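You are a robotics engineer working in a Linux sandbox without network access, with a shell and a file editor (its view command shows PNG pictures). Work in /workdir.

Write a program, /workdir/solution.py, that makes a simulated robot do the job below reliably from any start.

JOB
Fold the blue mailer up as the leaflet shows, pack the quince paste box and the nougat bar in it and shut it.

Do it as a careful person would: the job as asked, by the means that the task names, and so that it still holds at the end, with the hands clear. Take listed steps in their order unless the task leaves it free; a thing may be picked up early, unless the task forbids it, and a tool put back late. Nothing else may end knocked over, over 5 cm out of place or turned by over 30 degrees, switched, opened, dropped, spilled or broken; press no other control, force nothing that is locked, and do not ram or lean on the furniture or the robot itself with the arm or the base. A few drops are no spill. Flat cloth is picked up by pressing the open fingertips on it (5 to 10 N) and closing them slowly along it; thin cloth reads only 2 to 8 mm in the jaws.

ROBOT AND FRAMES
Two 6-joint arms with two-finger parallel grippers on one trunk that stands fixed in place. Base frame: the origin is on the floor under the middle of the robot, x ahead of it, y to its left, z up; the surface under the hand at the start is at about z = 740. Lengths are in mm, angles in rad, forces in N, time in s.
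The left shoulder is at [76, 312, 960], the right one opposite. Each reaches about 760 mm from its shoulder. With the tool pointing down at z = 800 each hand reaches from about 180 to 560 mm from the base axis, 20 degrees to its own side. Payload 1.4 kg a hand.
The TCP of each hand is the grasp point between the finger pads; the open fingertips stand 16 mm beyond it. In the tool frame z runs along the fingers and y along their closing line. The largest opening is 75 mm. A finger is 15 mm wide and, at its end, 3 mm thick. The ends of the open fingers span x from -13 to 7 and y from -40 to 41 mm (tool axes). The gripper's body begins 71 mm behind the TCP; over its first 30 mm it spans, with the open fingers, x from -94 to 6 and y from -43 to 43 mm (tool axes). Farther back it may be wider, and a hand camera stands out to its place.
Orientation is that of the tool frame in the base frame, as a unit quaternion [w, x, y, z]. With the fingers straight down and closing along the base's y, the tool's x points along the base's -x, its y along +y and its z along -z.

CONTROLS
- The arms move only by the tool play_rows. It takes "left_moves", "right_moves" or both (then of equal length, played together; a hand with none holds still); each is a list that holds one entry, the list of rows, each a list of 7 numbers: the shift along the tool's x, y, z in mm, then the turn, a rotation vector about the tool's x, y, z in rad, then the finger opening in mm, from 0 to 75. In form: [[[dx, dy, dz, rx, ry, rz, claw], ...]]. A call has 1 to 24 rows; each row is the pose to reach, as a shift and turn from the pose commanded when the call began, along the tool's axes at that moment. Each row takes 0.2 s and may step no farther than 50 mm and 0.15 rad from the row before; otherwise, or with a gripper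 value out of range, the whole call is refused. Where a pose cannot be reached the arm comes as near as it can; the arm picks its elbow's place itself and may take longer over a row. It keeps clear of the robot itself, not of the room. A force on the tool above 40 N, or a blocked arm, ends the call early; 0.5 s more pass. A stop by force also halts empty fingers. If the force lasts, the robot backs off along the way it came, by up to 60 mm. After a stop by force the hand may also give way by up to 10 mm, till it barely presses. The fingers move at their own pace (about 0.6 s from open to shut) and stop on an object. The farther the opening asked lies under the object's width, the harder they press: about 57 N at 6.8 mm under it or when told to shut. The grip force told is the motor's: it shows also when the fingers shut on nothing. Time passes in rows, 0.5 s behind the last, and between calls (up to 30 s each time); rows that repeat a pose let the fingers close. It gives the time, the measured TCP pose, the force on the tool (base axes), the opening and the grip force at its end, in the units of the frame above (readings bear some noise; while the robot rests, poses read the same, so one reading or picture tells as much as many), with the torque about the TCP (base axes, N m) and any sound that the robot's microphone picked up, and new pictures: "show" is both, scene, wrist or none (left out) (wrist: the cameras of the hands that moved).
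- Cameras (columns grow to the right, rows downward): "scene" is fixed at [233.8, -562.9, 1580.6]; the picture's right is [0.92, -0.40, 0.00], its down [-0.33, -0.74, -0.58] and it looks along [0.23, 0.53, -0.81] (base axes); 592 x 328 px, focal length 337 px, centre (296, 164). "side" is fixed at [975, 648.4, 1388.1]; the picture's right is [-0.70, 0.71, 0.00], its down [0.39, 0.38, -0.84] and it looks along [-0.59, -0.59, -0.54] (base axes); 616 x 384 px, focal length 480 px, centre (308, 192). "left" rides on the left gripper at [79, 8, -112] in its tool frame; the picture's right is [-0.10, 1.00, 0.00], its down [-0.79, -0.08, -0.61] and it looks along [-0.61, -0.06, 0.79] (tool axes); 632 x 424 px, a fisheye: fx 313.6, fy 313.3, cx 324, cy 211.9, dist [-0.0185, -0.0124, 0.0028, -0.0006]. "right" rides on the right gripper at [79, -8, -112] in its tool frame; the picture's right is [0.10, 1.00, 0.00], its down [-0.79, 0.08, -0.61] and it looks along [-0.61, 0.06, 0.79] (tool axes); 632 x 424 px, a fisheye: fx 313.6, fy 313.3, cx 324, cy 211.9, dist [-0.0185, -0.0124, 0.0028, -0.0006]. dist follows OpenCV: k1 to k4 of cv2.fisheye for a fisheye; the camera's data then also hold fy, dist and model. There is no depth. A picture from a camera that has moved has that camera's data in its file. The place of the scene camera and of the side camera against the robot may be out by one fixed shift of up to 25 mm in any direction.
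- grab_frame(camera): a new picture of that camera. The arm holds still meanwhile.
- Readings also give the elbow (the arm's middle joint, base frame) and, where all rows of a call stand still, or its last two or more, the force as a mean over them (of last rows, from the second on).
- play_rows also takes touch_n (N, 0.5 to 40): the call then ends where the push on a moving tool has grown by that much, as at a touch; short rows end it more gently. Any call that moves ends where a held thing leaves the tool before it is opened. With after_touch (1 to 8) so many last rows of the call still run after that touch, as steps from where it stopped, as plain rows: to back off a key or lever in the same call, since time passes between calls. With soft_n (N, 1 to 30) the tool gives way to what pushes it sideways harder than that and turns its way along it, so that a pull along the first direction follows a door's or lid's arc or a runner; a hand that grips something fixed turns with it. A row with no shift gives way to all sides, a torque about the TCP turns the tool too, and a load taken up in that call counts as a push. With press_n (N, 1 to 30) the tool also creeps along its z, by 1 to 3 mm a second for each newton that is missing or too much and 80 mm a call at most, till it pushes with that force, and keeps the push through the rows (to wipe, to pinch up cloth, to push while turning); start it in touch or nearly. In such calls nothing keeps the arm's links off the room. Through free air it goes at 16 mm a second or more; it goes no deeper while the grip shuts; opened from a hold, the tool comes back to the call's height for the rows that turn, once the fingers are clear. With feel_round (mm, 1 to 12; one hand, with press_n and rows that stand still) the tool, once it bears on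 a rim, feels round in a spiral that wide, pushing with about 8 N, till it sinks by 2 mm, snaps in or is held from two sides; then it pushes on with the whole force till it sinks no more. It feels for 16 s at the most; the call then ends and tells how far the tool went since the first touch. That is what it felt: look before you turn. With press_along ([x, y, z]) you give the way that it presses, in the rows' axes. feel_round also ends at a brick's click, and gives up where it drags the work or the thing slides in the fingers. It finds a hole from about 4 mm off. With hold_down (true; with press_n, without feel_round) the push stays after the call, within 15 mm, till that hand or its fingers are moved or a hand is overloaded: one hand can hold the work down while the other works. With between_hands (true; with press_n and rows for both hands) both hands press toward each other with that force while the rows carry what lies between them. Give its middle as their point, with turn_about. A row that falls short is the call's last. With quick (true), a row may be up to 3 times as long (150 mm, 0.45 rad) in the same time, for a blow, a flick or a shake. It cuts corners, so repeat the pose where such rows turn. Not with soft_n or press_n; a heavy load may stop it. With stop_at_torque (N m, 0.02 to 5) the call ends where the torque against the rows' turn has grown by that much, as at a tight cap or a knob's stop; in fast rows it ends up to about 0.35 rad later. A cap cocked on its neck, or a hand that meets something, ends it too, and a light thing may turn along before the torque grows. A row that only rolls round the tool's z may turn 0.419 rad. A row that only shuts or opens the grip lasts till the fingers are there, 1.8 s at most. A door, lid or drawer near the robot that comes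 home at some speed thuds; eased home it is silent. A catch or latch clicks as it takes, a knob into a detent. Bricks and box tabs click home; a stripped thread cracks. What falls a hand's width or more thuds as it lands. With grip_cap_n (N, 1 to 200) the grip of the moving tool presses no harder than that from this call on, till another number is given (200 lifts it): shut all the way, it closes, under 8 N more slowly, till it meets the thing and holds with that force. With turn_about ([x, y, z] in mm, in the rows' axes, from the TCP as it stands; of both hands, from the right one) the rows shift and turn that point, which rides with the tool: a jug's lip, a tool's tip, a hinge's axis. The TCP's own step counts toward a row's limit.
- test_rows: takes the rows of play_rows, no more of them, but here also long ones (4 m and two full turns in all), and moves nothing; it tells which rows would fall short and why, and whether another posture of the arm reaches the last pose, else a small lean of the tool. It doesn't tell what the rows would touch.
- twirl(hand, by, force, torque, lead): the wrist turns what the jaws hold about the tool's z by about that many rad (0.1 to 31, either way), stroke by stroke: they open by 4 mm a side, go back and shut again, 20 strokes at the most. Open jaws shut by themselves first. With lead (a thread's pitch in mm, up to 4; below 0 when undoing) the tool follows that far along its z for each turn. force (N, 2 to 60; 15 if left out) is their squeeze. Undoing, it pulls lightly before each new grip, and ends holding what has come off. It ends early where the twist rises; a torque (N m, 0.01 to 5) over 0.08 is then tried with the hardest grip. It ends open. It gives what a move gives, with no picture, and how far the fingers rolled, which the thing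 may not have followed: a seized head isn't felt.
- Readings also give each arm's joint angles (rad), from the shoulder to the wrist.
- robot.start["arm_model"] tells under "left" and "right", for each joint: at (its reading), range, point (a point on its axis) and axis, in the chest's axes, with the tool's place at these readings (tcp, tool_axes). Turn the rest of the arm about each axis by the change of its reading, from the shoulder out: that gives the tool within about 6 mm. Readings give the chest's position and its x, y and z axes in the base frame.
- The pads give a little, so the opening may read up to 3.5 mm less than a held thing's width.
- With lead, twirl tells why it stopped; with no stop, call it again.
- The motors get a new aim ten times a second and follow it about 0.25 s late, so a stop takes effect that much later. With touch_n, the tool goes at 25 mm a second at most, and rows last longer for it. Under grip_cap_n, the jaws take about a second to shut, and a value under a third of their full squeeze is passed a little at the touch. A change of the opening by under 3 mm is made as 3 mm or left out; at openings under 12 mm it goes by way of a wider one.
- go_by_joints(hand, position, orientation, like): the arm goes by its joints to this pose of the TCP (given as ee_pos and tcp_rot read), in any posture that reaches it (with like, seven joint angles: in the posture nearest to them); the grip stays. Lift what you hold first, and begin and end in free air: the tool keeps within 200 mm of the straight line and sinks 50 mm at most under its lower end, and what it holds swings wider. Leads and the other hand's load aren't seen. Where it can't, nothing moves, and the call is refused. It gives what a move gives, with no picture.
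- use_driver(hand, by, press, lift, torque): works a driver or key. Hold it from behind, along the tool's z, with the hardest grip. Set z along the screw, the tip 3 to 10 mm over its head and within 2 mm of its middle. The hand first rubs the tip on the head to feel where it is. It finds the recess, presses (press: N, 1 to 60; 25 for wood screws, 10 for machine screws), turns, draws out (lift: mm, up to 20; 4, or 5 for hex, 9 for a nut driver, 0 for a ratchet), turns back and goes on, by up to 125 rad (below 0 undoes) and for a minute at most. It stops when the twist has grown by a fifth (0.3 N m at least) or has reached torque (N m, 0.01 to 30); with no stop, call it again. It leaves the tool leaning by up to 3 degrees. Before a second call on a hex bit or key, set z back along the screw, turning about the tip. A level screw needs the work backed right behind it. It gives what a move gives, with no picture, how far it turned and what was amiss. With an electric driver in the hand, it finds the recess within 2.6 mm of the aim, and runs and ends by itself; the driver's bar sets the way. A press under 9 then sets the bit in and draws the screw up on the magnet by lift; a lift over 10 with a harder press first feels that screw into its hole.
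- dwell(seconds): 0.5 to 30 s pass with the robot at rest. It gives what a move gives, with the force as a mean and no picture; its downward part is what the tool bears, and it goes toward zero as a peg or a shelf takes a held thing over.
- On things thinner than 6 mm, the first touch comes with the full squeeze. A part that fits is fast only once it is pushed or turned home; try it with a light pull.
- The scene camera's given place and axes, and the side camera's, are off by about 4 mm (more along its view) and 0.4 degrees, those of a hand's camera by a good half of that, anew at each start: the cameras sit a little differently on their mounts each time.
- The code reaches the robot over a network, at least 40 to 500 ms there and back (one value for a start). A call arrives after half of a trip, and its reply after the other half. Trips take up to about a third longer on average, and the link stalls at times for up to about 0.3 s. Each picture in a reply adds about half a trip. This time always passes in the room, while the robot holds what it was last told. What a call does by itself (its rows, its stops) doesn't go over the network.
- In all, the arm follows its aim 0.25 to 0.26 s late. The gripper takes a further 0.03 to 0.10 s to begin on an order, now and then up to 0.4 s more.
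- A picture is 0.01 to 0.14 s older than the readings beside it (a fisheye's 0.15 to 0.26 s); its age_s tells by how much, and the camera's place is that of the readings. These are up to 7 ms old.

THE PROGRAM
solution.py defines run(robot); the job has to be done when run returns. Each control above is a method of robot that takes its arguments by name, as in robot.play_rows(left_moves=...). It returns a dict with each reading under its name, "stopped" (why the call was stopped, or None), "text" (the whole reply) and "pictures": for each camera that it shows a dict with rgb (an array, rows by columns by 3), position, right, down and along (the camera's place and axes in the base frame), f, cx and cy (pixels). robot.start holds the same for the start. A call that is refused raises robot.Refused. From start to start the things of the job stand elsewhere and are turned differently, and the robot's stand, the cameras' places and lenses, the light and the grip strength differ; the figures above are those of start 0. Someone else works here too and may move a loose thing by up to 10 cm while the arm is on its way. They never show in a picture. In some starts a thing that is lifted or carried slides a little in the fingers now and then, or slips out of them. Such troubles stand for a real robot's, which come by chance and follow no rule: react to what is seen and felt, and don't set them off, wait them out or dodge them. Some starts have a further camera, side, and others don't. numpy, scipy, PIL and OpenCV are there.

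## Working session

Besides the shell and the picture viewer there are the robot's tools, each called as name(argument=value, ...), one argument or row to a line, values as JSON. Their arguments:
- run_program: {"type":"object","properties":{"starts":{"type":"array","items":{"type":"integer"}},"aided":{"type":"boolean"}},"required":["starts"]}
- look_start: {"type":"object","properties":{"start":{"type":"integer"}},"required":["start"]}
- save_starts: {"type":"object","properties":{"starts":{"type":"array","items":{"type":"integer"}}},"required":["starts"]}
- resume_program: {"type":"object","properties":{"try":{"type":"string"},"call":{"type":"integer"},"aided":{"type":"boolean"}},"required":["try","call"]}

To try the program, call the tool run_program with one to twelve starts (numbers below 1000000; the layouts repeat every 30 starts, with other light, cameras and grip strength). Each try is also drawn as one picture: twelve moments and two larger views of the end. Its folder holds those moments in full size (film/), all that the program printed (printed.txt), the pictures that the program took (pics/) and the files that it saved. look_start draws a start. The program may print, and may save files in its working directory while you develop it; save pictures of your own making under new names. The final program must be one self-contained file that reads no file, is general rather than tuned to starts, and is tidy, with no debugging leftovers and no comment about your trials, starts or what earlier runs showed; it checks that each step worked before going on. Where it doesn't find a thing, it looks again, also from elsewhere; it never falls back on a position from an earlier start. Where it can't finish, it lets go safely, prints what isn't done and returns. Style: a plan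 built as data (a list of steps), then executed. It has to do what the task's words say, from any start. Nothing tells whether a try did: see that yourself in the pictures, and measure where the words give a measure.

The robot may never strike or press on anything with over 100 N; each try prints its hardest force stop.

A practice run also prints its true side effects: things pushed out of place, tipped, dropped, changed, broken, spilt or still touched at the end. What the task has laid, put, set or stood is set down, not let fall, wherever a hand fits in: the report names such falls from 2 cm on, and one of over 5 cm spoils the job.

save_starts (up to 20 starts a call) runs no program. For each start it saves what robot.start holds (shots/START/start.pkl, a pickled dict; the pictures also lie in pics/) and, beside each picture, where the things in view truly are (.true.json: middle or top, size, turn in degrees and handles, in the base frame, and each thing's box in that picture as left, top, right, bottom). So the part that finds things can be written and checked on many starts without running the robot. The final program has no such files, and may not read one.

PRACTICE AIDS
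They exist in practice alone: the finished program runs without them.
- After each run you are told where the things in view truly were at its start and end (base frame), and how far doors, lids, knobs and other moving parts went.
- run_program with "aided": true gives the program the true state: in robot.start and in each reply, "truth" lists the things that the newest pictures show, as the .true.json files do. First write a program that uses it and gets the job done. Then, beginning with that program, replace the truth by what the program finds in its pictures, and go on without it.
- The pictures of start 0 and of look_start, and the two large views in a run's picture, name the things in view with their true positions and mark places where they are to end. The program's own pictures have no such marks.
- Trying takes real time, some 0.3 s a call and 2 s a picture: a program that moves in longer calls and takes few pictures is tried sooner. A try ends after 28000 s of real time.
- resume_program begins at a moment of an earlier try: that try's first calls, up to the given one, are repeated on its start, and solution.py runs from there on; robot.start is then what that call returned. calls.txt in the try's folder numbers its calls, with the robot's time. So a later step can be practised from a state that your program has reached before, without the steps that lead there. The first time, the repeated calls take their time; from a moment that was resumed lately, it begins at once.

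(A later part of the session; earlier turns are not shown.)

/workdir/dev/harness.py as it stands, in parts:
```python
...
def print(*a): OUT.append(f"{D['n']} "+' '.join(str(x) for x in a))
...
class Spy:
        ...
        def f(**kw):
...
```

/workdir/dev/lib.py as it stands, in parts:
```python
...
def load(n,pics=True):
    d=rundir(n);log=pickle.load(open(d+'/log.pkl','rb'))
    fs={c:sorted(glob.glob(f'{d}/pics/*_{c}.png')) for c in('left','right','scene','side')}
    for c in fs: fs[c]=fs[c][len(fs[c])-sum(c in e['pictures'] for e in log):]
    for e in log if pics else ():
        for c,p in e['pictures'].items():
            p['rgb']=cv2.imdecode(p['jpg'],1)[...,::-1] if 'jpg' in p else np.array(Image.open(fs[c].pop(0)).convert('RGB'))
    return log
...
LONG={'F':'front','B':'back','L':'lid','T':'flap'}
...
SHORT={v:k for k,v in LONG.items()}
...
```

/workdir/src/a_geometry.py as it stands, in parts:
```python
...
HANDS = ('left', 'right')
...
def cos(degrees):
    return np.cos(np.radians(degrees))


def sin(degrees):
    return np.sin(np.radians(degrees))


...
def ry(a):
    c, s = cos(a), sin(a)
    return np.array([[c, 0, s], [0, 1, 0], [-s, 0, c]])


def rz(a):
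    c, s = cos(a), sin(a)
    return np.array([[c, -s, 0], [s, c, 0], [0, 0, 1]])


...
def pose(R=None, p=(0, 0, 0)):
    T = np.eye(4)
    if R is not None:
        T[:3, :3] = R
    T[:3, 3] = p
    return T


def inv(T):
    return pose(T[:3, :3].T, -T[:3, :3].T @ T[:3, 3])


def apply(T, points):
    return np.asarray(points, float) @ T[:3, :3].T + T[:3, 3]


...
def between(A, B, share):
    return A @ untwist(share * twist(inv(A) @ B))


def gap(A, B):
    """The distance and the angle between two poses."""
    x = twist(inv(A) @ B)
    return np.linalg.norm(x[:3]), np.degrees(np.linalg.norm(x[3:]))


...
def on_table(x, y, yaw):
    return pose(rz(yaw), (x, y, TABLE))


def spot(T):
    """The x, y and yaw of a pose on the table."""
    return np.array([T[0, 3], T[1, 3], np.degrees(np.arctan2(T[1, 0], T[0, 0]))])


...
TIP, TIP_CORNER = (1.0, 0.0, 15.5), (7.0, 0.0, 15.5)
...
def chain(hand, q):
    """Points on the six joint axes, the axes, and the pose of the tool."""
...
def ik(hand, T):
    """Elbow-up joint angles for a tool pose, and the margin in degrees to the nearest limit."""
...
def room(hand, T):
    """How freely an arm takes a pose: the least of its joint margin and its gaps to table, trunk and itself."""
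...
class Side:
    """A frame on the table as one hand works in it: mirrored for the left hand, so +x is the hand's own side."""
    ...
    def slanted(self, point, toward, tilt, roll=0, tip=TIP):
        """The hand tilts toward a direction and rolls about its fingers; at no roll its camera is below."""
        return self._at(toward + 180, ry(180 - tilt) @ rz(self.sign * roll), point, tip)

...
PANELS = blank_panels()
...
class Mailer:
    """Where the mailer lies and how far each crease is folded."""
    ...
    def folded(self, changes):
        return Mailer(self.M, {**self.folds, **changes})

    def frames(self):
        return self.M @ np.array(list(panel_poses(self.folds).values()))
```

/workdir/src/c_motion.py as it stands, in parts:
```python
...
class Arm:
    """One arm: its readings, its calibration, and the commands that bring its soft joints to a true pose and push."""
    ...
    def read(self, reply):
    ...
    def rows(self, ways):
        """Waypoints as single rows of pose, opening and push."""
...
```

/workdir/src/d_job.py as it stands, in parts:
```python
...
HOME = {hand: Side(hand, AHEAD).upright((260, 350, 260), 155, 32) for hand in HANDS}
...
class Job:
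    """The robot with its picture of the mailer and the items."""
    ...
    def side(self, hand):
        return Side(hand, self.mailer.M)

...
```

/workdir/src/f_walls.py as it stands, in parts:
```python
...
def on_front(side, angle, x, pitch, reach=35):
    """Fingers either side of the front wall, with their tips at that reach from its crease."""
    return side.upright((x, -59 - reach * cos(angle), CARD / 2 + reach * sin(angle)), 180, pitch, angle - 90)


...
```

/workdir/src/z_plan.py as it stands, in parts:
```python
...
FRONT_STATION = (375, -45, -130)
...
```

```bash
cd /workdir && for r in 039 040 041 044; do echo == $r; cut -c1-170 runs/${r}_*/out.txt 2>/dev/null | grep -E "behind|be |fe |off|push" | head -36; done; ls runs/040_*
```

```text
== 039
147 off | 408 106 741 -103 0 B80 rW-9
155 behind r(140,100,28) e(4,-3,-4) F(2,-1,3) o0 | 395 14 742 -91 0 rbe-2
156 be r(139,73,31) e(5,-1,-1) F(2,2,-1) o0 | 395 14 742 -91 0 B89 L14 rbe18
157 be r(129,43,33) e(-2,-3,1) F(1,2,0) o0 | 395 14 742 -91 0 rbe52
158 be r(116,29,32) e(-1,1,2) F(1,1,-1) o0 | 395 14 742 -91 0 rbe74
159 be r(93,24,28) e(-1,-1,-1) F(1,-1,2) o0 | 395 14 742 -91 0 B78 rbe101
160 be r(71,32,29) e(-3,2,1) F(1,-1,1) o0 | 395 14 742 -91 0 B71 rbe130
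161 be r(59,42,31) e(-2,4,3) F(2,-1,1) o0 | 395 14 742 -91 0 B69 rbe148
163 off | 395 14 742 -91 0 rbe88
165 behind r(144,-106,19) e(5,-11,-8) F(1,0,1) o0 | 395 14 742 -91 0
166 fe r(133,-45,28) e(-5,-1,1) F(0,-3,1) o0 | 395 14 742 -91 0 rfe29
167 fe r(127,-24,27) e(0,3,0) F(1,-2,0) o0 | 395 14 742 -91 0 rfe55
168 fe r(100,-27,26) e(1,1,-1) F(2,-1,0) o0 | 395 14 742 -91 0 rfe91
169 fe r(78,-28,26) e(1,2,-1) F(1,0,0) o0 | 395 14 742 -91 0 rfe129
170 fe r(65,-40,26) e(2,-3,-2) F(1,-1,0) o0 | 395 14 742 -91 0 rfe156
172 off | 395 13 742 -91 0 rfe94
175 pushB r(123,49,122) e(2,4,-3) F(1,3,-1) o0 | 395 13 742 -91 0 B90 rW-0
176 off | 395 13 742 -91 0 B80 rW-8
192 off | 395 13 742 -91 0 rfe90 B80 rO51 rI60 rT41 rbe87
== 040
148 off | 399 114 741 -105 0 B82 rW-8
156 behind r(137,100,28) e(1,-3,-4) F(0,-1,1) o0 | 396 13 741 -91 0
157 be r(137,70,29) e(3,-4,-3) F(2,3,-1) o0 | 396 13 742 -91 0 B96 rbe17
158 be r(143,57,38) e(12,12,6) F(3,4,0) o0 | 395 13 746 -91 4 F92 L3 rbe22
159 be r(140,47,37) e(23,19,7) F(6,2,0) o0 | 395 13 745 -91 3 rbe34
160 be r(93,25,27) e(0,1,-1) F(2,-1,0) o0 | 396 14 742 -91 0 F88 B79 L-0 rbe100
161 be r(71,33,29) e(-3,3,2) F(2,-2,0) o0 | 396 14 742 -91 0 B71 rbe131
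162 be r(59,42,31) e(-2,4,3) F(2,-3,1) o0 | 396 14 742 -91 0 B69 rbe149
164 off | 396 14 742 -91 0 rbe89
166 behind r(143,-104,21) e(4,-9,-6) F(1,0,1) o0 | 396 14 742 -91 0
167 fe r(135,-45,27) e(-3,-1,0) F(1,-3,1) o0 | 396 14 742 -91 0 rfe28
168 fe r(126,-24,27) e(-1,4,0) F(1,-3,1) o0 | 396 14 742 -91 0 rfe57
169 fe r(100,-27,26) e(1,1,-1) F(2,-1,0) o0 | 396 14 742 -91 0 rfe92
170 fe r(77,-28,27) e(0,2,0) F(1,-1,0) o0 | 396 14 742 -91 0 rfe128
171 fe r(65,-39,26) e(2,-2,-1) F(1,0,0) o0 | 396 14 742 -91 0 rfe154
173 off | 395 14 742 -91 0 rfe92
176 pushB r(126,49,124) e(5,4,-2) F(1,3,0) o0 | 396 15 745 -91 3 F92 B92 L7 rW0
177 off | 396 15 742 -91 0 F88 B82 L1 rW-8
194 off | 395 14 741 -91 0 B82 rO51 rI46 rT49 rbe87
== 041
196 off | 395 15 742 -91 0 B82 rO51 rI59 rT51 rbe87
== 044
217 behind l(-134,98,29) e(2,-5,-3) F(-1,1,0) o0 | 398 -8 742 -89 0
218 be l(-135,72,32) e(-1,-2,0) F(0,2,0) o0 | 397 -9 741 -88 0 lbe19
219 be l(-129,45,35) e(2,-1,3) F(-2,2,0) o0 | 397 -9 741 -88 0 lbe50
220 be l(-114,30,34) e(3,2,4) F(-1,1,-2) o0 | 397 -9 741 -88 0 lbe74
221 be l(-93,24,27) e(0,0,-1) F(-1,-1,1) o0 | 397 -9 742 -88 0 lbe101
222 be l(-73,31,28) e(1,0,1) F(-1,-1,1) o0 | 397 -9 742 -88 0 lbe137
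223 be l(-59,40,28) e(2,2,1) F(-1,-1,0) o0 | 397 -9 742 -88 0 lbe159
225 off | 398 -9 742 -88 0 lbe95
227 behind l(-143,-104,20) e(-4,-10,-7) F(0,1,1) o0 | 397 -9 742 -88 0
228 fe l(-138,-45,26) e(1,-1,-1) F(-1,-3,1) o0 | 398 -9 742 -88 0 lfe26
229 fe l(-127,-24,27) e(0,4,0) F(-1,-1,0) o0 | 398 -9 742 -88 0 lfe56
230 fe l(-100,-27,27) e(-1,1,-1) F(-2,-1,0) o0 | 398 -9 742 -88 0 lfe90
231 fe l(-78,-29,26) e(-1,1,-1) F(-1,-1,0) o0 | 398 -9 742 -88 0 lfe129
232 fe l(-65,-40,24) e(-2,-3,-3) F(-1,-1,1) o0 | 398 -9 742 -88 0 lfe157
234 off | 397 -9 742 -88 0 lfe94
255 off | 397 -10 742 -88 0 lT55 lO51 lI45
calls.txt
film
film.png
log.pkl
out.txt
pics
printed.txt
solution.py
```

```bash
cd /workdir/dev && cat > dry.py <<'EOF'
"""Offline geometry: clearance of hands to card, and a dry run of steps."""
from lib import *
from scipy.spatial import cKDTree, ConvexHull
unit=lambda v:np.asarray(v,float)/np.linalg.norm(v)
def box(x0,x1,y0,y1,z0,z1): return np.array([[x,y,z] for x in(x0,x1) for y in(y0,y1) for z in(z0,z1)],float)
def cyl(a,b,r,n=10,m=2):
    a=np.array(a,float);b=np.array(b,float);d=unit(b-a);u=unit(np.cross(d,[.3,.5,.8]));v=np.cross(d,u);t=np.arange(n)*2*np.pi/n
    return (np.linspace(a,b,m)[:,None]+r*(np.outer(np.cos(t),u)+np.outer(np.sin(t),v))).reshape(-1,3)
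SEC=[(15.5,-4,3),(8,-12.7,4.5),(0,-22,6),(-20,-45,12),(-37,-70,17),(-48,-95,20),(-71,-95,20)]
def hand_parts(o):
    P=[('tip' if z0>10 else 'fin',np.array([[x,s*(o/2+y),z] for z,xa,t in((z0,x0,t0),(z1,x1,t1)) for x in(xa,7) for y in(0,t)],float)) for s in(1,-1) for (z0,x0,t0),(z1,x1,t1) in zip(SEC,SEC[1:])]
    return P+[('body',box(-94,6,-43,43,-101,-71)),('motor',cyl([-44,0,-101],[-44,0,-200],33)),('cam',box(62,100,-25,25,-140,-98)),('stalk',cyl([-20,0,-130],[79,0,-130],8))]
def surf(V,step):
    out=[V]
    for t in ConvexHull(V,qhull_options='QJ').simplices:
        a,b,c=V[t];n=int(max(np.linalg.norm(a-b),np.linalg.norm(a-c),np.linalg.norm(b-c))/step*1.5)+1
        i,j=np.meshgrid(np.arange(n+1),np.arange(n+1));k=i+j<=n;out.append(a+np.outer(i[k]/n,b-a)+np.outer(j[k]/n,c-a))
    p=np.vstack(out);return np.vstack([V,p[np.unique(np.round(p/step),axis=0,return_index=True)[1]]])
_P=[(n,surf(V,{'tip':2.5,'fin':5}.get(n,8)),np.sign(V[:,1].mean())*(n in('tip','fin'))) for n,V in hand_parts(0)]
HP=np.vstack([p for n,p,s in _P]);HN=np.concatenate([[n]*len(p) for n,p,s in _P]);HS=np.concatenate([[s]*len(p) for n,p,s in _P])
def arm_parts(h,T,m=2):
    P,A,_=chain(h,ik(h,T)[0])
    return [('fore',cyl(P[2]+unit(np.cross(P[3]-P[2],A[2]))*45,P[3],33,10,m)),('w3',cyl(P[3]-A[3]*45,P[3]+A[3]*45,33,10,m)),('w4',cyl(P[4]-A[4]*88,P[4]+A[4]*30,36,10,m))]
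AN=np.r_[HN,['fore']*90,['w3']*90,['w4']*90]
def points(h,T,o): return np.vstack([apply(T,HP+np.outer(HS,[0,o/2,0]))]+[V for n,V in arm_parts(h,T,9)])
def poly_dist(p,poly):
    a=np.array(poly,float);b=np.roll(a,-1,0);d=b-a
    w=p[:,None,:2]-a;t=np.clip((w*d).sum(-1)/(d*d).sum(-1),0,1);e=np.linalg.norm(w-t[...,None]*d,axis=-1).min(1)
    ins=(((a[:,1]>p[:,1:2])!=(b[:,1]>p[:,1:2]))&(p[:,:1]<a[:,0]+d[:,0]*(p[:,1:2]-a[:,1])/np.where(d[:,1]==0,1e-9,d[:,1]))).sum(1)%2==1
    return np.where(ins,-e,e)
def clearances(pts,m,lim=25,skip=()):
    out={}
    for (k,(*_,poly)),F in zip(PANELS.items(),m.frames()):
        if k in skip: continue
        l=apply(inv(F),pts);near=np.nonzero((abs(l[:,2]-1.5)<lim+1.5)&(l[:,:2]>np.min(poly,0)-lim).all(1)&(l[:,:2]<np.max(poly,0)+lim).all(1))[0]
        if len(near):
            e=poly_dist(l[near],poly);z=np.maximum(abs(l[near,2]-1.5)-2,0);d=np.where((e<0)&(z==0),e,np.hypot(np.maximum(e,0),z))
            if d.min()<lim: out[SHORT.get(k,k)]=(d.min(),AN[near[d.argmin()]])
    return out
def state(st,**k): return Mailer(on_table(*st)).folded({LONG[a]:v for a,v in k.items()})
EARS=dict(F=89,B=88,lfe=90,lbe=90,rfe=90,rbe=90);RW=dict(EARS,rO=90,rT=82,rI=98);BOX=dict(RW,lO=90,lT=82,lI=98)
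def draw(hands,m,views=((-90,0),(0,0),(-90,90)),size=330,span=520):
    tris=[]
    for (k,(*_,poly)),F in zip(PANELS.items(),inv(m.M)@m.frames()):
        V=apply(F,[(x,y,1.5) for x,y in poly]);c=V.mean(0)
        tris+=[(np.array([c,a,b]),(70,190,220) if 'ear' in k or 'wing' in k else (70,130,220)) for a,b in zip(V,np.roll(V,-1,0))]
    for h,(T,o) in hands.items():
        for n,V in [(n,apply(T,V)) for n,V in hand_parts(o)]+arm_parts(h,T):
            V=apply(inv(m.M),V);tris+=[(V[t],(200,90,80) if h=='right' else (90,180,90)) for t in ConvexHull(V,qhull_options='QJ').simplices]
    ims=[]
    for az,el in views:
        e=rz(az)@ry(-el);im=np.full((size,size,3),255,np.uint8);zb=np.full((size,size),-1e9)
        for t,col in tris:
            n=np.cross(t[1]-t[0],t[2]-t[0]);ln=np.linalg.norm(n)
            if ln<1e-6: continue
            p=(t-[0,0,110])@e;u=np.c_[p[:,1],-p[:,2]]*size/span+size/2
            A=np.c_[u,np.ones(3)];k=np.zeros((size,size),np.uint8);cv2.fillConvexPoly(k,np.round(u*16).astype(np.int32),1,shift=4);yy,xx=np.nonzero(k)
            z=np.clip(np.c_[xx,yy,xx*0+1]@np.linalg.lstsq(A,p[:,0],rcond=1e-4)[0],p[:,0].min(),p[:,0].max());k=z>zb[yy,xx]
            zb[yy[k],xx[k]]=z[k];im[yy[k],xx[k]]=np.array(col)*(.5+.5*abs(n@unit([.3,-.5,.8]))/ln)
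        ims.append(im)
    return ims
class DryRig(Rig):
    def __init__(s,job):
        s.job,s.heard,s.n,s.shots=job,'',0,{}
        st=pickle.load(open('/workdir/shots/0/start.pkl','rb'));s.arms={h:Arm(h,st) for h in HANDS}
        for h,a in s.arms.items(): a.goal=HOME[h];a.q=ik(h,a.goal)[0];a.grip=a.opening=0
    def call(s,*a,**k): pass
    def resync(s,h): pass
    def view(s,c): pass
    def move_all(s,ways,squeeze=None):
        paths={h:s.arms[h].rows(ways[h]) for h in ways};s.n+=1;worst={};rm=(99,);apart=999;pts={h:points(h,a.goal,a.opening) for h,a in s.arms.items()};s.heard+='click'
        N=max(map(len,paths.values()))
        for i in range(N):
            for h,p in paths.items():
                a=s.arms[h];T,o,a.push=p[min(i,len(p)-1)]
                if o!=a.grip: a.opening=a.grip=o
                for u in (.5,1) if gap(a.goal,T)[0]>15 else (1,):
                    U=between(a.goal,T,u);pts[h]=points(h,U,a.opening);rm=min(rm,(round(room(h,U)),h[0],i))
                    for k,v in clearances(pts[h],s.job.mailer,12).items():
                        if v[0]<worst.get(h[0]+':'+k,(99,))[0]: worst[h[0]+':'+k]=(*v,i)
                a.goal=T;a.q=ik(h,T)[0]
            apart=min(apart,cKDTree(pts['left'][::3]).query(pts['right'][::3])[0].min())
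        s.shots[s.n]=({h:(a.goal,a.opening) for h,a in s.arms.items()},Mailer(s.job.mailer.M,dict(s.job.mailer.folds)))
        import inspect;fr=[f for f in inspect.stack() if '/src/' in f.filename and f.function not in('move','travel','press','go_home','follow')][0]
        if worst or rm[0]<8 or apart<50: print(s.n,f'{fr.function}:{fr.lineno}',f'ROOM{rm}' if rm[0]<8 else '',f'APART{apart:.0f}' if apart<50 else '',*[f'{k}/{v[1]}{v[0]:.0f}@{v[2]}' for k,v in worst.items()],f'of{N}')
class DryJob(Job):
    def __init__(s,m):
        global Rig
        real,Rig=Rig,lambda robot:DryRig(s);Job.__init__.__globals__['Rig']=Rig;Job.__init__(s,None);Rig=Job.__init__.__globals__['Rig']=real;s.mailer=m
    def look(s,*a,**k): return 0
    def spot_item(s,*a,**k): return True
import lib
def _pinch(job,hand,what,thickness=3): job.arms[hand].opening=thickness
lib.check_pinch=_pinch
EOF
cat > h1.py <<'EOF'
from dry import *
from scipy.optimize import minimize
h='right';st=(400,10,-91);side=Side(h,on_table(*st))
hold=cKDTree(points('left',on_front(Side('left',side.M),89,60,33),3)[::2])
def touch(a,r,z,o):
    """pose with the tip touching the ear at angle a"""
    n=np.array([sin(a),cos(a),0]);p=np.array([95+r*cos(a),59-r*sin(a),z])
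    T=side.slanted(p,*o);pts=apply(inv(side.M)@T,HP[HN=='tip']);d=1.5-((pts-p)@n).min()
    return side.slanted(p+d*n,*o),d
def sc(a,r,z,o,v=0):
    T,d=touch(a,r,z,o);pts=points(h,T,0);m=state(st,F=89,B=88,rbe=a,rW=-8,rfe=-8)
    c=clearances(pts,m,30,('right back ear',));c={k:x for k,x in c.items() if not(k in('base','rO') and x[1] in('tip','fin') and x[0]>5)}
    hi=pts[:,2]>740+z+22;pts2=pts.copy();pts2[~hi]=0;e=clearances(pts2,m,30,[k for k in PANELS if k!='right back ear'])
    s={**{k:x[0] for k,x in c.items()},'ear':3*e.get('rbe',(30,))[0],'room':1.5*room(h,T),'hand':hold.query(pts[::4])[0].min()/2}
    k=min(s,key=s.get);return (round(s[k]),k,round(d)) 
for a,r in((-25,42),(0,42),(25,41),(50,38),(75,31),(95,28),(120,34),(150,45)):
    R=sorted([(sc(a,r,17,o),o) for o in product(range(-60,31,15),(45,55,62),(-80,-55,-25,0,30,60,85))],reverse=True)
    print(a,*[f'{o}:{s[0]}{s[1]}' for s,o in R[:7]])
EOF
time python3 h1.py
```

```text
-25 (0, 62, 85):24room (15, 55, 85):23ear (-15, 62, 85):17ear (15, 55, 60):17ear (0, 55, 85):17ear (15, 62, 85):12room (-30, 62, 85):11ear
0 (15, 55, 85):21rT (15, 55, 60):21rT (0, 55, 60):20rT (0, 55, 85):20rT (-15, 55, 85):19rT (15, 62, 85):19rT (0, 62, 85):17rT
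25 (-15, 55, 85):20rT (-30, 55, 60):19rT (0, 55, 85):19rT (-30, 55, 85):19rT (15, 55, 85):19rT (15, 45, 85):19ear (-15, 55, 60):18rT
50 (15, 55, 85):23rW (-30, 55, 60):23rT (0, 55, 85):23rT (-15, 55, 85):23rT (-30, 55, 85):22rT (-15, 55, 60):22rT (-45, 55, 85):21rT
75 (-30, 55, 85):26rT (-15, 55, 85):25B (-45, 55, 85):22rfe (-30, 45, 85):21rW (-45, 55, 60):18rfe (-30, 55, 60):18rW (-60, 55, 60):17ear
95 (-45, 45, 85):23B (-45, 55, 85):21rfe (-30, 55, 85):21B (-60, 55, 60):19rfe (-45, 55, 60):16rfe (-60, 45, 60):16rW (-15, 55, 85):16rW
120 (-45, 55, 85):17rfe (-45, 62, 85):16rfe (-15, 45, -55):16ear (-45, 45, 85):15rW (-30, 55, 85):13rfe (-30, 62, 85):11rfe (-15, 62, 85):10B
150 (-15, 45, -55):13rW (-45, 55, 85):11rfe (-45, 62, 85):9rfe (-30, 45, -55):8F (-15, 45, -25):6rW (-30, 45, -25):6ear (-15, 55, -55):5rfe
real	0m9.439s
user	0m9.409s
sys	0m0.091s
```

```bash
cd /workdir/dev && sed -i 's/rW=-8,rfe=-8/rW=-8,rfe=FE/' h1.py && python3 - <<'EOF'
s=open('h1.py').read();s=s[:s.index('for a,r in((-25')]
s+='''for FE in(-15,0,92):
  for a,r in((95,28),(120,34),(150,43)):
    R=sorted([(sc(a,r,17,o),o) for o in product(range(-70,-14,8),(44,50,56),(50,70,85,100))],reverse=True)
    print(FE,a,*[f'{o}:{s[0]}{s[1]}{s[2]}' for s,o in R[:5]])
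'''
open('h1.py','w').write(s)
EOF
python3 h1.py
```

```text
-15 95 (-46, 44, 100):24B7 (-54, 44, 85):23ear7 (-38, 44, 100):23B7 (-46, 44, 85):22rfe7 (-54, 50, 85):22rfe7
-15 120 (-46, 50, 85):22B5 (-46, 56, 85):21rfe5 (-38, 50, 100):21B5 (-46, 56, 70):20rfe4 (-38, 44, 100):20B5
-15 150 (-46, 56, 85):12B4 (-54, 56, 70):11rW4 (-46, 44, 100):11B4 (-46, 50, 100):10rfe4 (-62, 56, 50):9rfe5
0 95 (-38, 44, 100):23B7 (-46, 56, 85):23B7 (-46, 50, 85):23B7 (-46, 44, 85):23B7 (-46, 56, 70):23B6
0 120 (-38, 44, 100):19rfe5 (-38, 56, 85):19B4 (-46, 56, 70):18rfe4 (-30, 50, 100):17B4 (-46, 44, 85):15rW5
0 150 (-46, 44, 100):10rfe4 (-38, 56, 100):8rfe5 (-38, 50, 100):8B5 (-38, 56, 85):7B5 (-46, 50, 85):6rW5
92 95 (-46, 44, 85):23rfe7 (-38, 44, 100):23B7 (-46, 56, 85):22rfe7 (-46, 50, 85):22rfe7 (-38, 56, 70):22rfe5
92 120 (-30, 50, 100):15rfe4 (-30, 56, 85):15B3 (-22, 56, 100):14B3 (-30, 56, 100):13rI4 (-22, 50, 100):13B4
92 150 (-38, 56, 85):4rfe5 (-30, 56, 100):4B5 (-30, 50, 100):3B5 (-38, 56, 100):1rfe5 (-38, 50, 100):1rfe5
```

```bash
cd /workdir && for r in 051 052; do echo == $r; awk '/^def exp/,0' runs/${r}_*/solution.py | grep -v "^CAL\|^STATE" | cut -c1-420 | head -16;  cut -c1-150 runs/${r}_*/out.txt | tail -22; done; cut -c1-150 runs/053_*/out.txt
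```

```text
== 051
def exp(b):
    h='right';g='left';M=getM(b)
    def S(L,t,lean,o,N,r=35): return dict(T=onT(h,M,L,t,lean,max(o,3),r),o=o,F=hv(h,M,0,np.sin(rad(L)),-np.cos(rad(L)))*N)
    b.move(h,[dict(S(-3,20,35,0,0,37),n=6)],hold=1,show='both',grip_cap_n=200);b.rep('pinch',[h],M)
    for a in((-5,50,55,0,2),(-8,75,72,0,3),(-12,100,90,0,4),(-12,100,88,30,6),(-10,106,75,40,6),(0,115,65,45,6),(15,115,65,45,6),(30,115,65,45,6),(45,118,65,45,6),(55,118,65,0,6),(66,115,63,0,6)):
        b.move(h,[dict(S(*a),n=4)],step=8,hold=1,show='both');b.rep(f'{a}',[h],M)
    b.rep('',[g],M)
    b.move(h,[dict(S(66,100,63,0,0),n=4),hp(h,M,(0,-90,110),0,-15,50),hp(h,M,(0,-40,135),0,-10,30)],step=10,show='both');b.rep('off',[h],M)
    for z,N in((100,4),(85,5),(66,6),(66,12),(66,20)):
        b.move(h,hp(h,M,(0,-42,z),0,-10,25),step=4,F=(0,0,-N),hold=1,show='both');b.rep('shut',[h],M)
    b.move(h,hp(h,M,(0,-42,120),0,-10,25),step=8,show='both');b.rep('off',[h],M);b.take(b.r.dwell(seconds=20));b.grab('scene');b.rep()
336 pinch r(1,50,207) e(1,-5,-6) F(2,2,1) o2 | 461 23 741 -55 0 lfe90 lT82 lO90 lI98 F90 lbe90 rfe90 B89 rO90 lW87 rI98 rT81 rbe90 rW88 T35
337 (-5, 50, 55, 0, 2) r(1,38,199) e(0,-7,-4) F(0,0,4) o2 | 461 23 742 -55 0 T54
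338 (-8, 75, 72, 0, 3) r(1,42,188) e(0,-1,-4) F(0,-1,5) o2 | 461 23 743 -55 1 L-2 T76
339 (-12, 100, 90, 0, 4) r(1,47,177) e(0,-1,-1) F(1,-2,5) o2 | 461 23 744 -55 2 T98
340 (-12, 100, 88, 30, 6) r(0,47,161) e(-1,-1,-4) F(0,-2,6) o31 | 461 23 742 -55 0
341 (-10, 106, 75, 40, 6) r(0,36,155) e(-1,-3,-1) F(1,-1,5) o40 | 461 23 741 -55 0 L-0 T103
342 (0, 115, 65, 45, 6) r(1,17,147) e(0,-1,2) F(0,0,6) o46 | 461 23 741 -55 0 L6 T111
343 (15, 115, 65, 45, 6) r(0,-5,136) e(0,2,4) F(1,1,4) o46 | 461 23 741 -55 0 B91 L15 T113
344 (30, 115, 65, 45, 6) r(2,-39,86) e(1,-11,-29) F(-1,1,1) o45 | 461 22 741 -55 0 L-1 T64
345 (45, 118, 65, 45, 6) r(2,-42,87) e(1,0,-5) F(-1,0,4) o45 | 461 22 741 -55 0
346 (55, 118, 65, 0, 6) r(7,-36,89) e(6,4,-5) F(0,1,-2) o0 | 461 22 741 -55 0
347 (66, 115, 63, 0, 6) r(9,-38,76) e(8,9,2) F(1,-1,1) o0 | 461 22 741 -55 0
347  l(-9,69,20) e(0,1,-8) F(2,3,-1) o0 | 461 22 741 -55 0
348 off r(6,-33,137) e(-1,6,4) F(0,-2,0) o0 | 461 22 741 -55 0
349 shut r(10,-56,79) e(3,-14,-19) F(0,-2,0) o0 | 461 22 741 -55 0
350 shut r(11,-59,65) e(4,-18,-19) F(1,-1,6) o0 | 461 22 741 -55 0
351 shut r(10,-58,64) e(4,-16,-1) F(3,-7,15) o0 | 462 23 741 -54 0
352 shut r(11,-58,63) e(4,-17,-2) F(3,-8,23) o0 | 462 24 741 -54 0
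353 shut r(12,-62,56) e(5,-21,-8) F(3,-7,28) o0 | 462 24 741 -54 0
354 off r(11,-43,115) e(4,-1,-3) F(0,-1,-1) o0 | 462 24 741 -54 0
356  | 462 24 741 -54 0
== 052
def exp(b):
    h='right';g='left';M=getM(b)
    def S(L,t,lean,o,N,r=35): return dict(T=onT2(h,M,L,t,lean,o,r),o=o,F=hv(h,M,0,np.sin(rad(L)),-np.cos(rad(L)))*N)
    b.move(h,[hp(h,M,(0,-70,200),0,-10,35),dict(T=up(S(0,64,25,40,0)['T'],30),o=40),dict(S(0,64,25,40,0),step=6)],hold=1);b.rep('on',[h],M)
    track(b,h,[S(L,t,l,40,N) for L,t,l,N in((5,72,25,2),(10,82,25,4),(15,90,25,6),(22,94,25,6),(30,98,27,6),(38,105,30,6),(45,114,33,6),(51,117,36,6),(57,117,40,6),(62,117,43,6),(67,115,45,6))],'tuck',M)
    b.rep('',[g],M);b.bias[h]*=0
    b.move(h,[dict(S(67,100,45,40,0),n=4),hp(h,M,(0,-70,115),0,-10,35),dict(T=hp(h,M,(0,-35,125),0,-10,20),o=0)],step=10,show='both');b.rep('off',[h],M)
    track(b,h,[dict(T=hp(h,M,(0,59-95*np.sin(rad(L)),66+95*np.cos(rad(L))),0,-10,20),F=(0,0,-N)) for L,N in((64,0),(70,2),(75,3),(80,3),(85,3),(90,4),(90,10))],'shut',M);b.bias[h]*=0
    b.move(h,hp(h,M,(0,-42,120),0,-10,25),step=8,show='both');b.rep('off',[h],M);b.take(b.r.dwell(seconds=20));b.grab('scene');b.rep()
357 tuck r(2,33,190) e(1,-1,-6) F(1,4,2) o40 | 461 24 741 -54 0 L6 T84
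358 tuck r(3,21,179) e(2,-1,-7) F(0,3,3) o40 | 461 24 741 -54 0 L11 T94
359 tuck r(3,16,172) e(2,2,-3) F(1,3,3) o40 | 461 24 741 -54 0 L15 T100
360 tuck r(2,7,165) e(1,5,1) F(0,3,2) o40 | 461 24 741 -54 0 T104
361 tuck r(2,-2,159) e(1,7,8) F(0,2,4) o40 | 461 24 741 -54 0 L21
362 tuck r(2,-14,143) e(1,2,6) F(0,2,3) o40 | 461 24 741 -54 0 L30 T109
363 tuck r(1,-16,132) e(1,3,8) F(0,1,2) o40 | 461 24 741 -54 0 L35 T116
364 tuck r(0,-19,120) e(-1,3,6) F(0,0,4) o40 | 462 24 741 -54 0 L41 T122
365 tuck r(1,-22,110) e(0,4,5) F(0,-1,2) o40 | 462 24 741 -54 0 L47 T123
366 tuck r(0,-26,98) e(-1,3,2) F(1,-2,4) o40 | 462 24 741 -54 0 L55
367 tuck r(0,-28,93) e(-1,4,5) F(0,-2,5) o40 | 462 24 741 -54 0 L58
367  l(-6,65,20) e(1,1,-8) F(2,3,-1) o0 | 462 24 741 -54 0
368 off r(4,-32,128) e(-3,2,4) F(-1,-3,1) o0 | 462 23 741 -54 0 L36 T111
369 shut r(4,-35,104) e(-3,-10,-2) F(0,-4,1) o0 | 462 23 741 -54 0 T121
370 shut r(6,-37,90) e(0,-7,-7) F(0,-1,2) o0 | 462 23 741 -54 0 L35 T115
371 shut r(8,-38,79) e(1,-6,-10) F(0,-2,2) o0 | 462 23 741 -54 0
372 shut r(7,-37,75) e(1,-3,-6) F(0,-2,2) o0 | 462 23 741 -54 0
373 shut r(8,-34,74) e(2,1,1) F(-1,-2,2) o0 | 462 23 741 -54 0 L33 T116
374 shut r(8,-36,61) e(1,-1,-4) F(1,-1,3) o0 | 462 23 741 -54 0 L31 T109
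375 shut r(9,-45,47) e(2,-10,-17) F(-2,-1,5) o0 | 462 23 741 -54 0 L35
376 off r(7,-43,116) e(0,-2,-2) F(0,2,0) o0 | 460 21 741 -54 0 L24 T67
378  | 460 21 741 -54 0
369 shut r(1,-30,85) e(1,2,-3) F(-1,-2,4) o41 | 462 24 741 -54 0 lfe90 lT82 lO90 lI98 F91 lbe90 rfe90 B91 rO90 lW88 rI98 rT81 L64 rbe90 rW88 T120
370 shut r(1,-35,81) e(1,2,-2) F(-1,-1,2) o41 | 462 23 741 -54 0 L69 T113
371 shut r(1,-37,80) e(0,4,1) F(-1,-2,3) o41 | 462 23 741 -54 0 L73 T103
372 shut r(2,-37,82) e(1,6,1) F(-1,0,2) o40 | 462 23 741 -54 0 L75
373 shut r(3,-57,82) e(3,1,1) F(0,-2,1) o71 | 457 20 741 -55 0 T101
374 shut r(2,-63,68) e(1,-3,-4) F(0,1,3) o71 | 457 19 741 -55 0 L86 T93
375 shut r(2,-62,62) e(1,-2,-1) F(1,1,4) o71 | 457 19 741 -55 0 L91 T88
376 shut r(3,-63,61) e(2,-3,-2) F(1,-2,12) o71 | 457 19 741 -55 0
377 off r(4,-58,110) e(3,2,-4) F(1,0,-1) o71 | 456 19 741 -55 0
381  | 456 19 741 -55 0
```

```bash
cd /workdir/dev && python3 - <<'EOF'
from lib import *
L={e['n']:e for e in load(55,False)}
mid=pose(None,(0,60,0));print('target',spot(on_table(*FRONT_STATION)@mid))
for n in range(114,232,13):
    M=on_table(*(L[n]['true'][0]+[5.3,2.9,.4]));print(n,spot(M@mid))
for n in (132,133,158,159,184,185):
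    e=L[n];print(n,e['true'][0],[ (apply(e['T'][h],TIP_CORNER)-apply([r for r in e['rows'] if r[0]==h][-1][1],TIP_CORNER),e[h+'_contact_force']) for h in HANDS] if 'rows' in e else '')
EOF
```

```text
target [ 421.   -83.6 -130. ]
114 [484.3 -15.2  66.5]
127 [397.4 -46.  133. ]
140 [385.5 -60.9 175.4]
153 [ 412.9  -79.4 -159.9]
166 [ 423.8  -79.5 -147.2]
179 [ 426.1  -81.7 -140.9]
192 [ 425.7  -82.4 -137.6]
205 [ 425.7  -82.6 -135. ]
218 [ 424.9  -83.3 -133.4]
231 [ 425.   -83.1 -131.9]
132 [411. -20. 147.] 
133 [385.   -5.  174.6] [(array([3.7, 8.4, 2. ]), [4.3, 2.5, 7.4]), (array([-14. ,   1.8,   0.8]), [-5.5, -3.8, 11.4])]
158 [ 386.   -28.  -157.5] 
159 [ 386.   -32.  -147.6] [(array([8.1, 5. , 2.8]), [5.2, 2.0, 6.5]), (array([-21.7,   1.7,   0.7]), [-8.3, -2.1, 14.0])]
184 [ 382.   -40.  -140.4] 
185 [ 380.   -41.  -138.1] [(array([10.1,  4. ,  2.5]), [5.6, 2.2, 7.2]), (array([-9.2,  1.5,  1.6]), [-6.6, -0.3, 12.6])]
```

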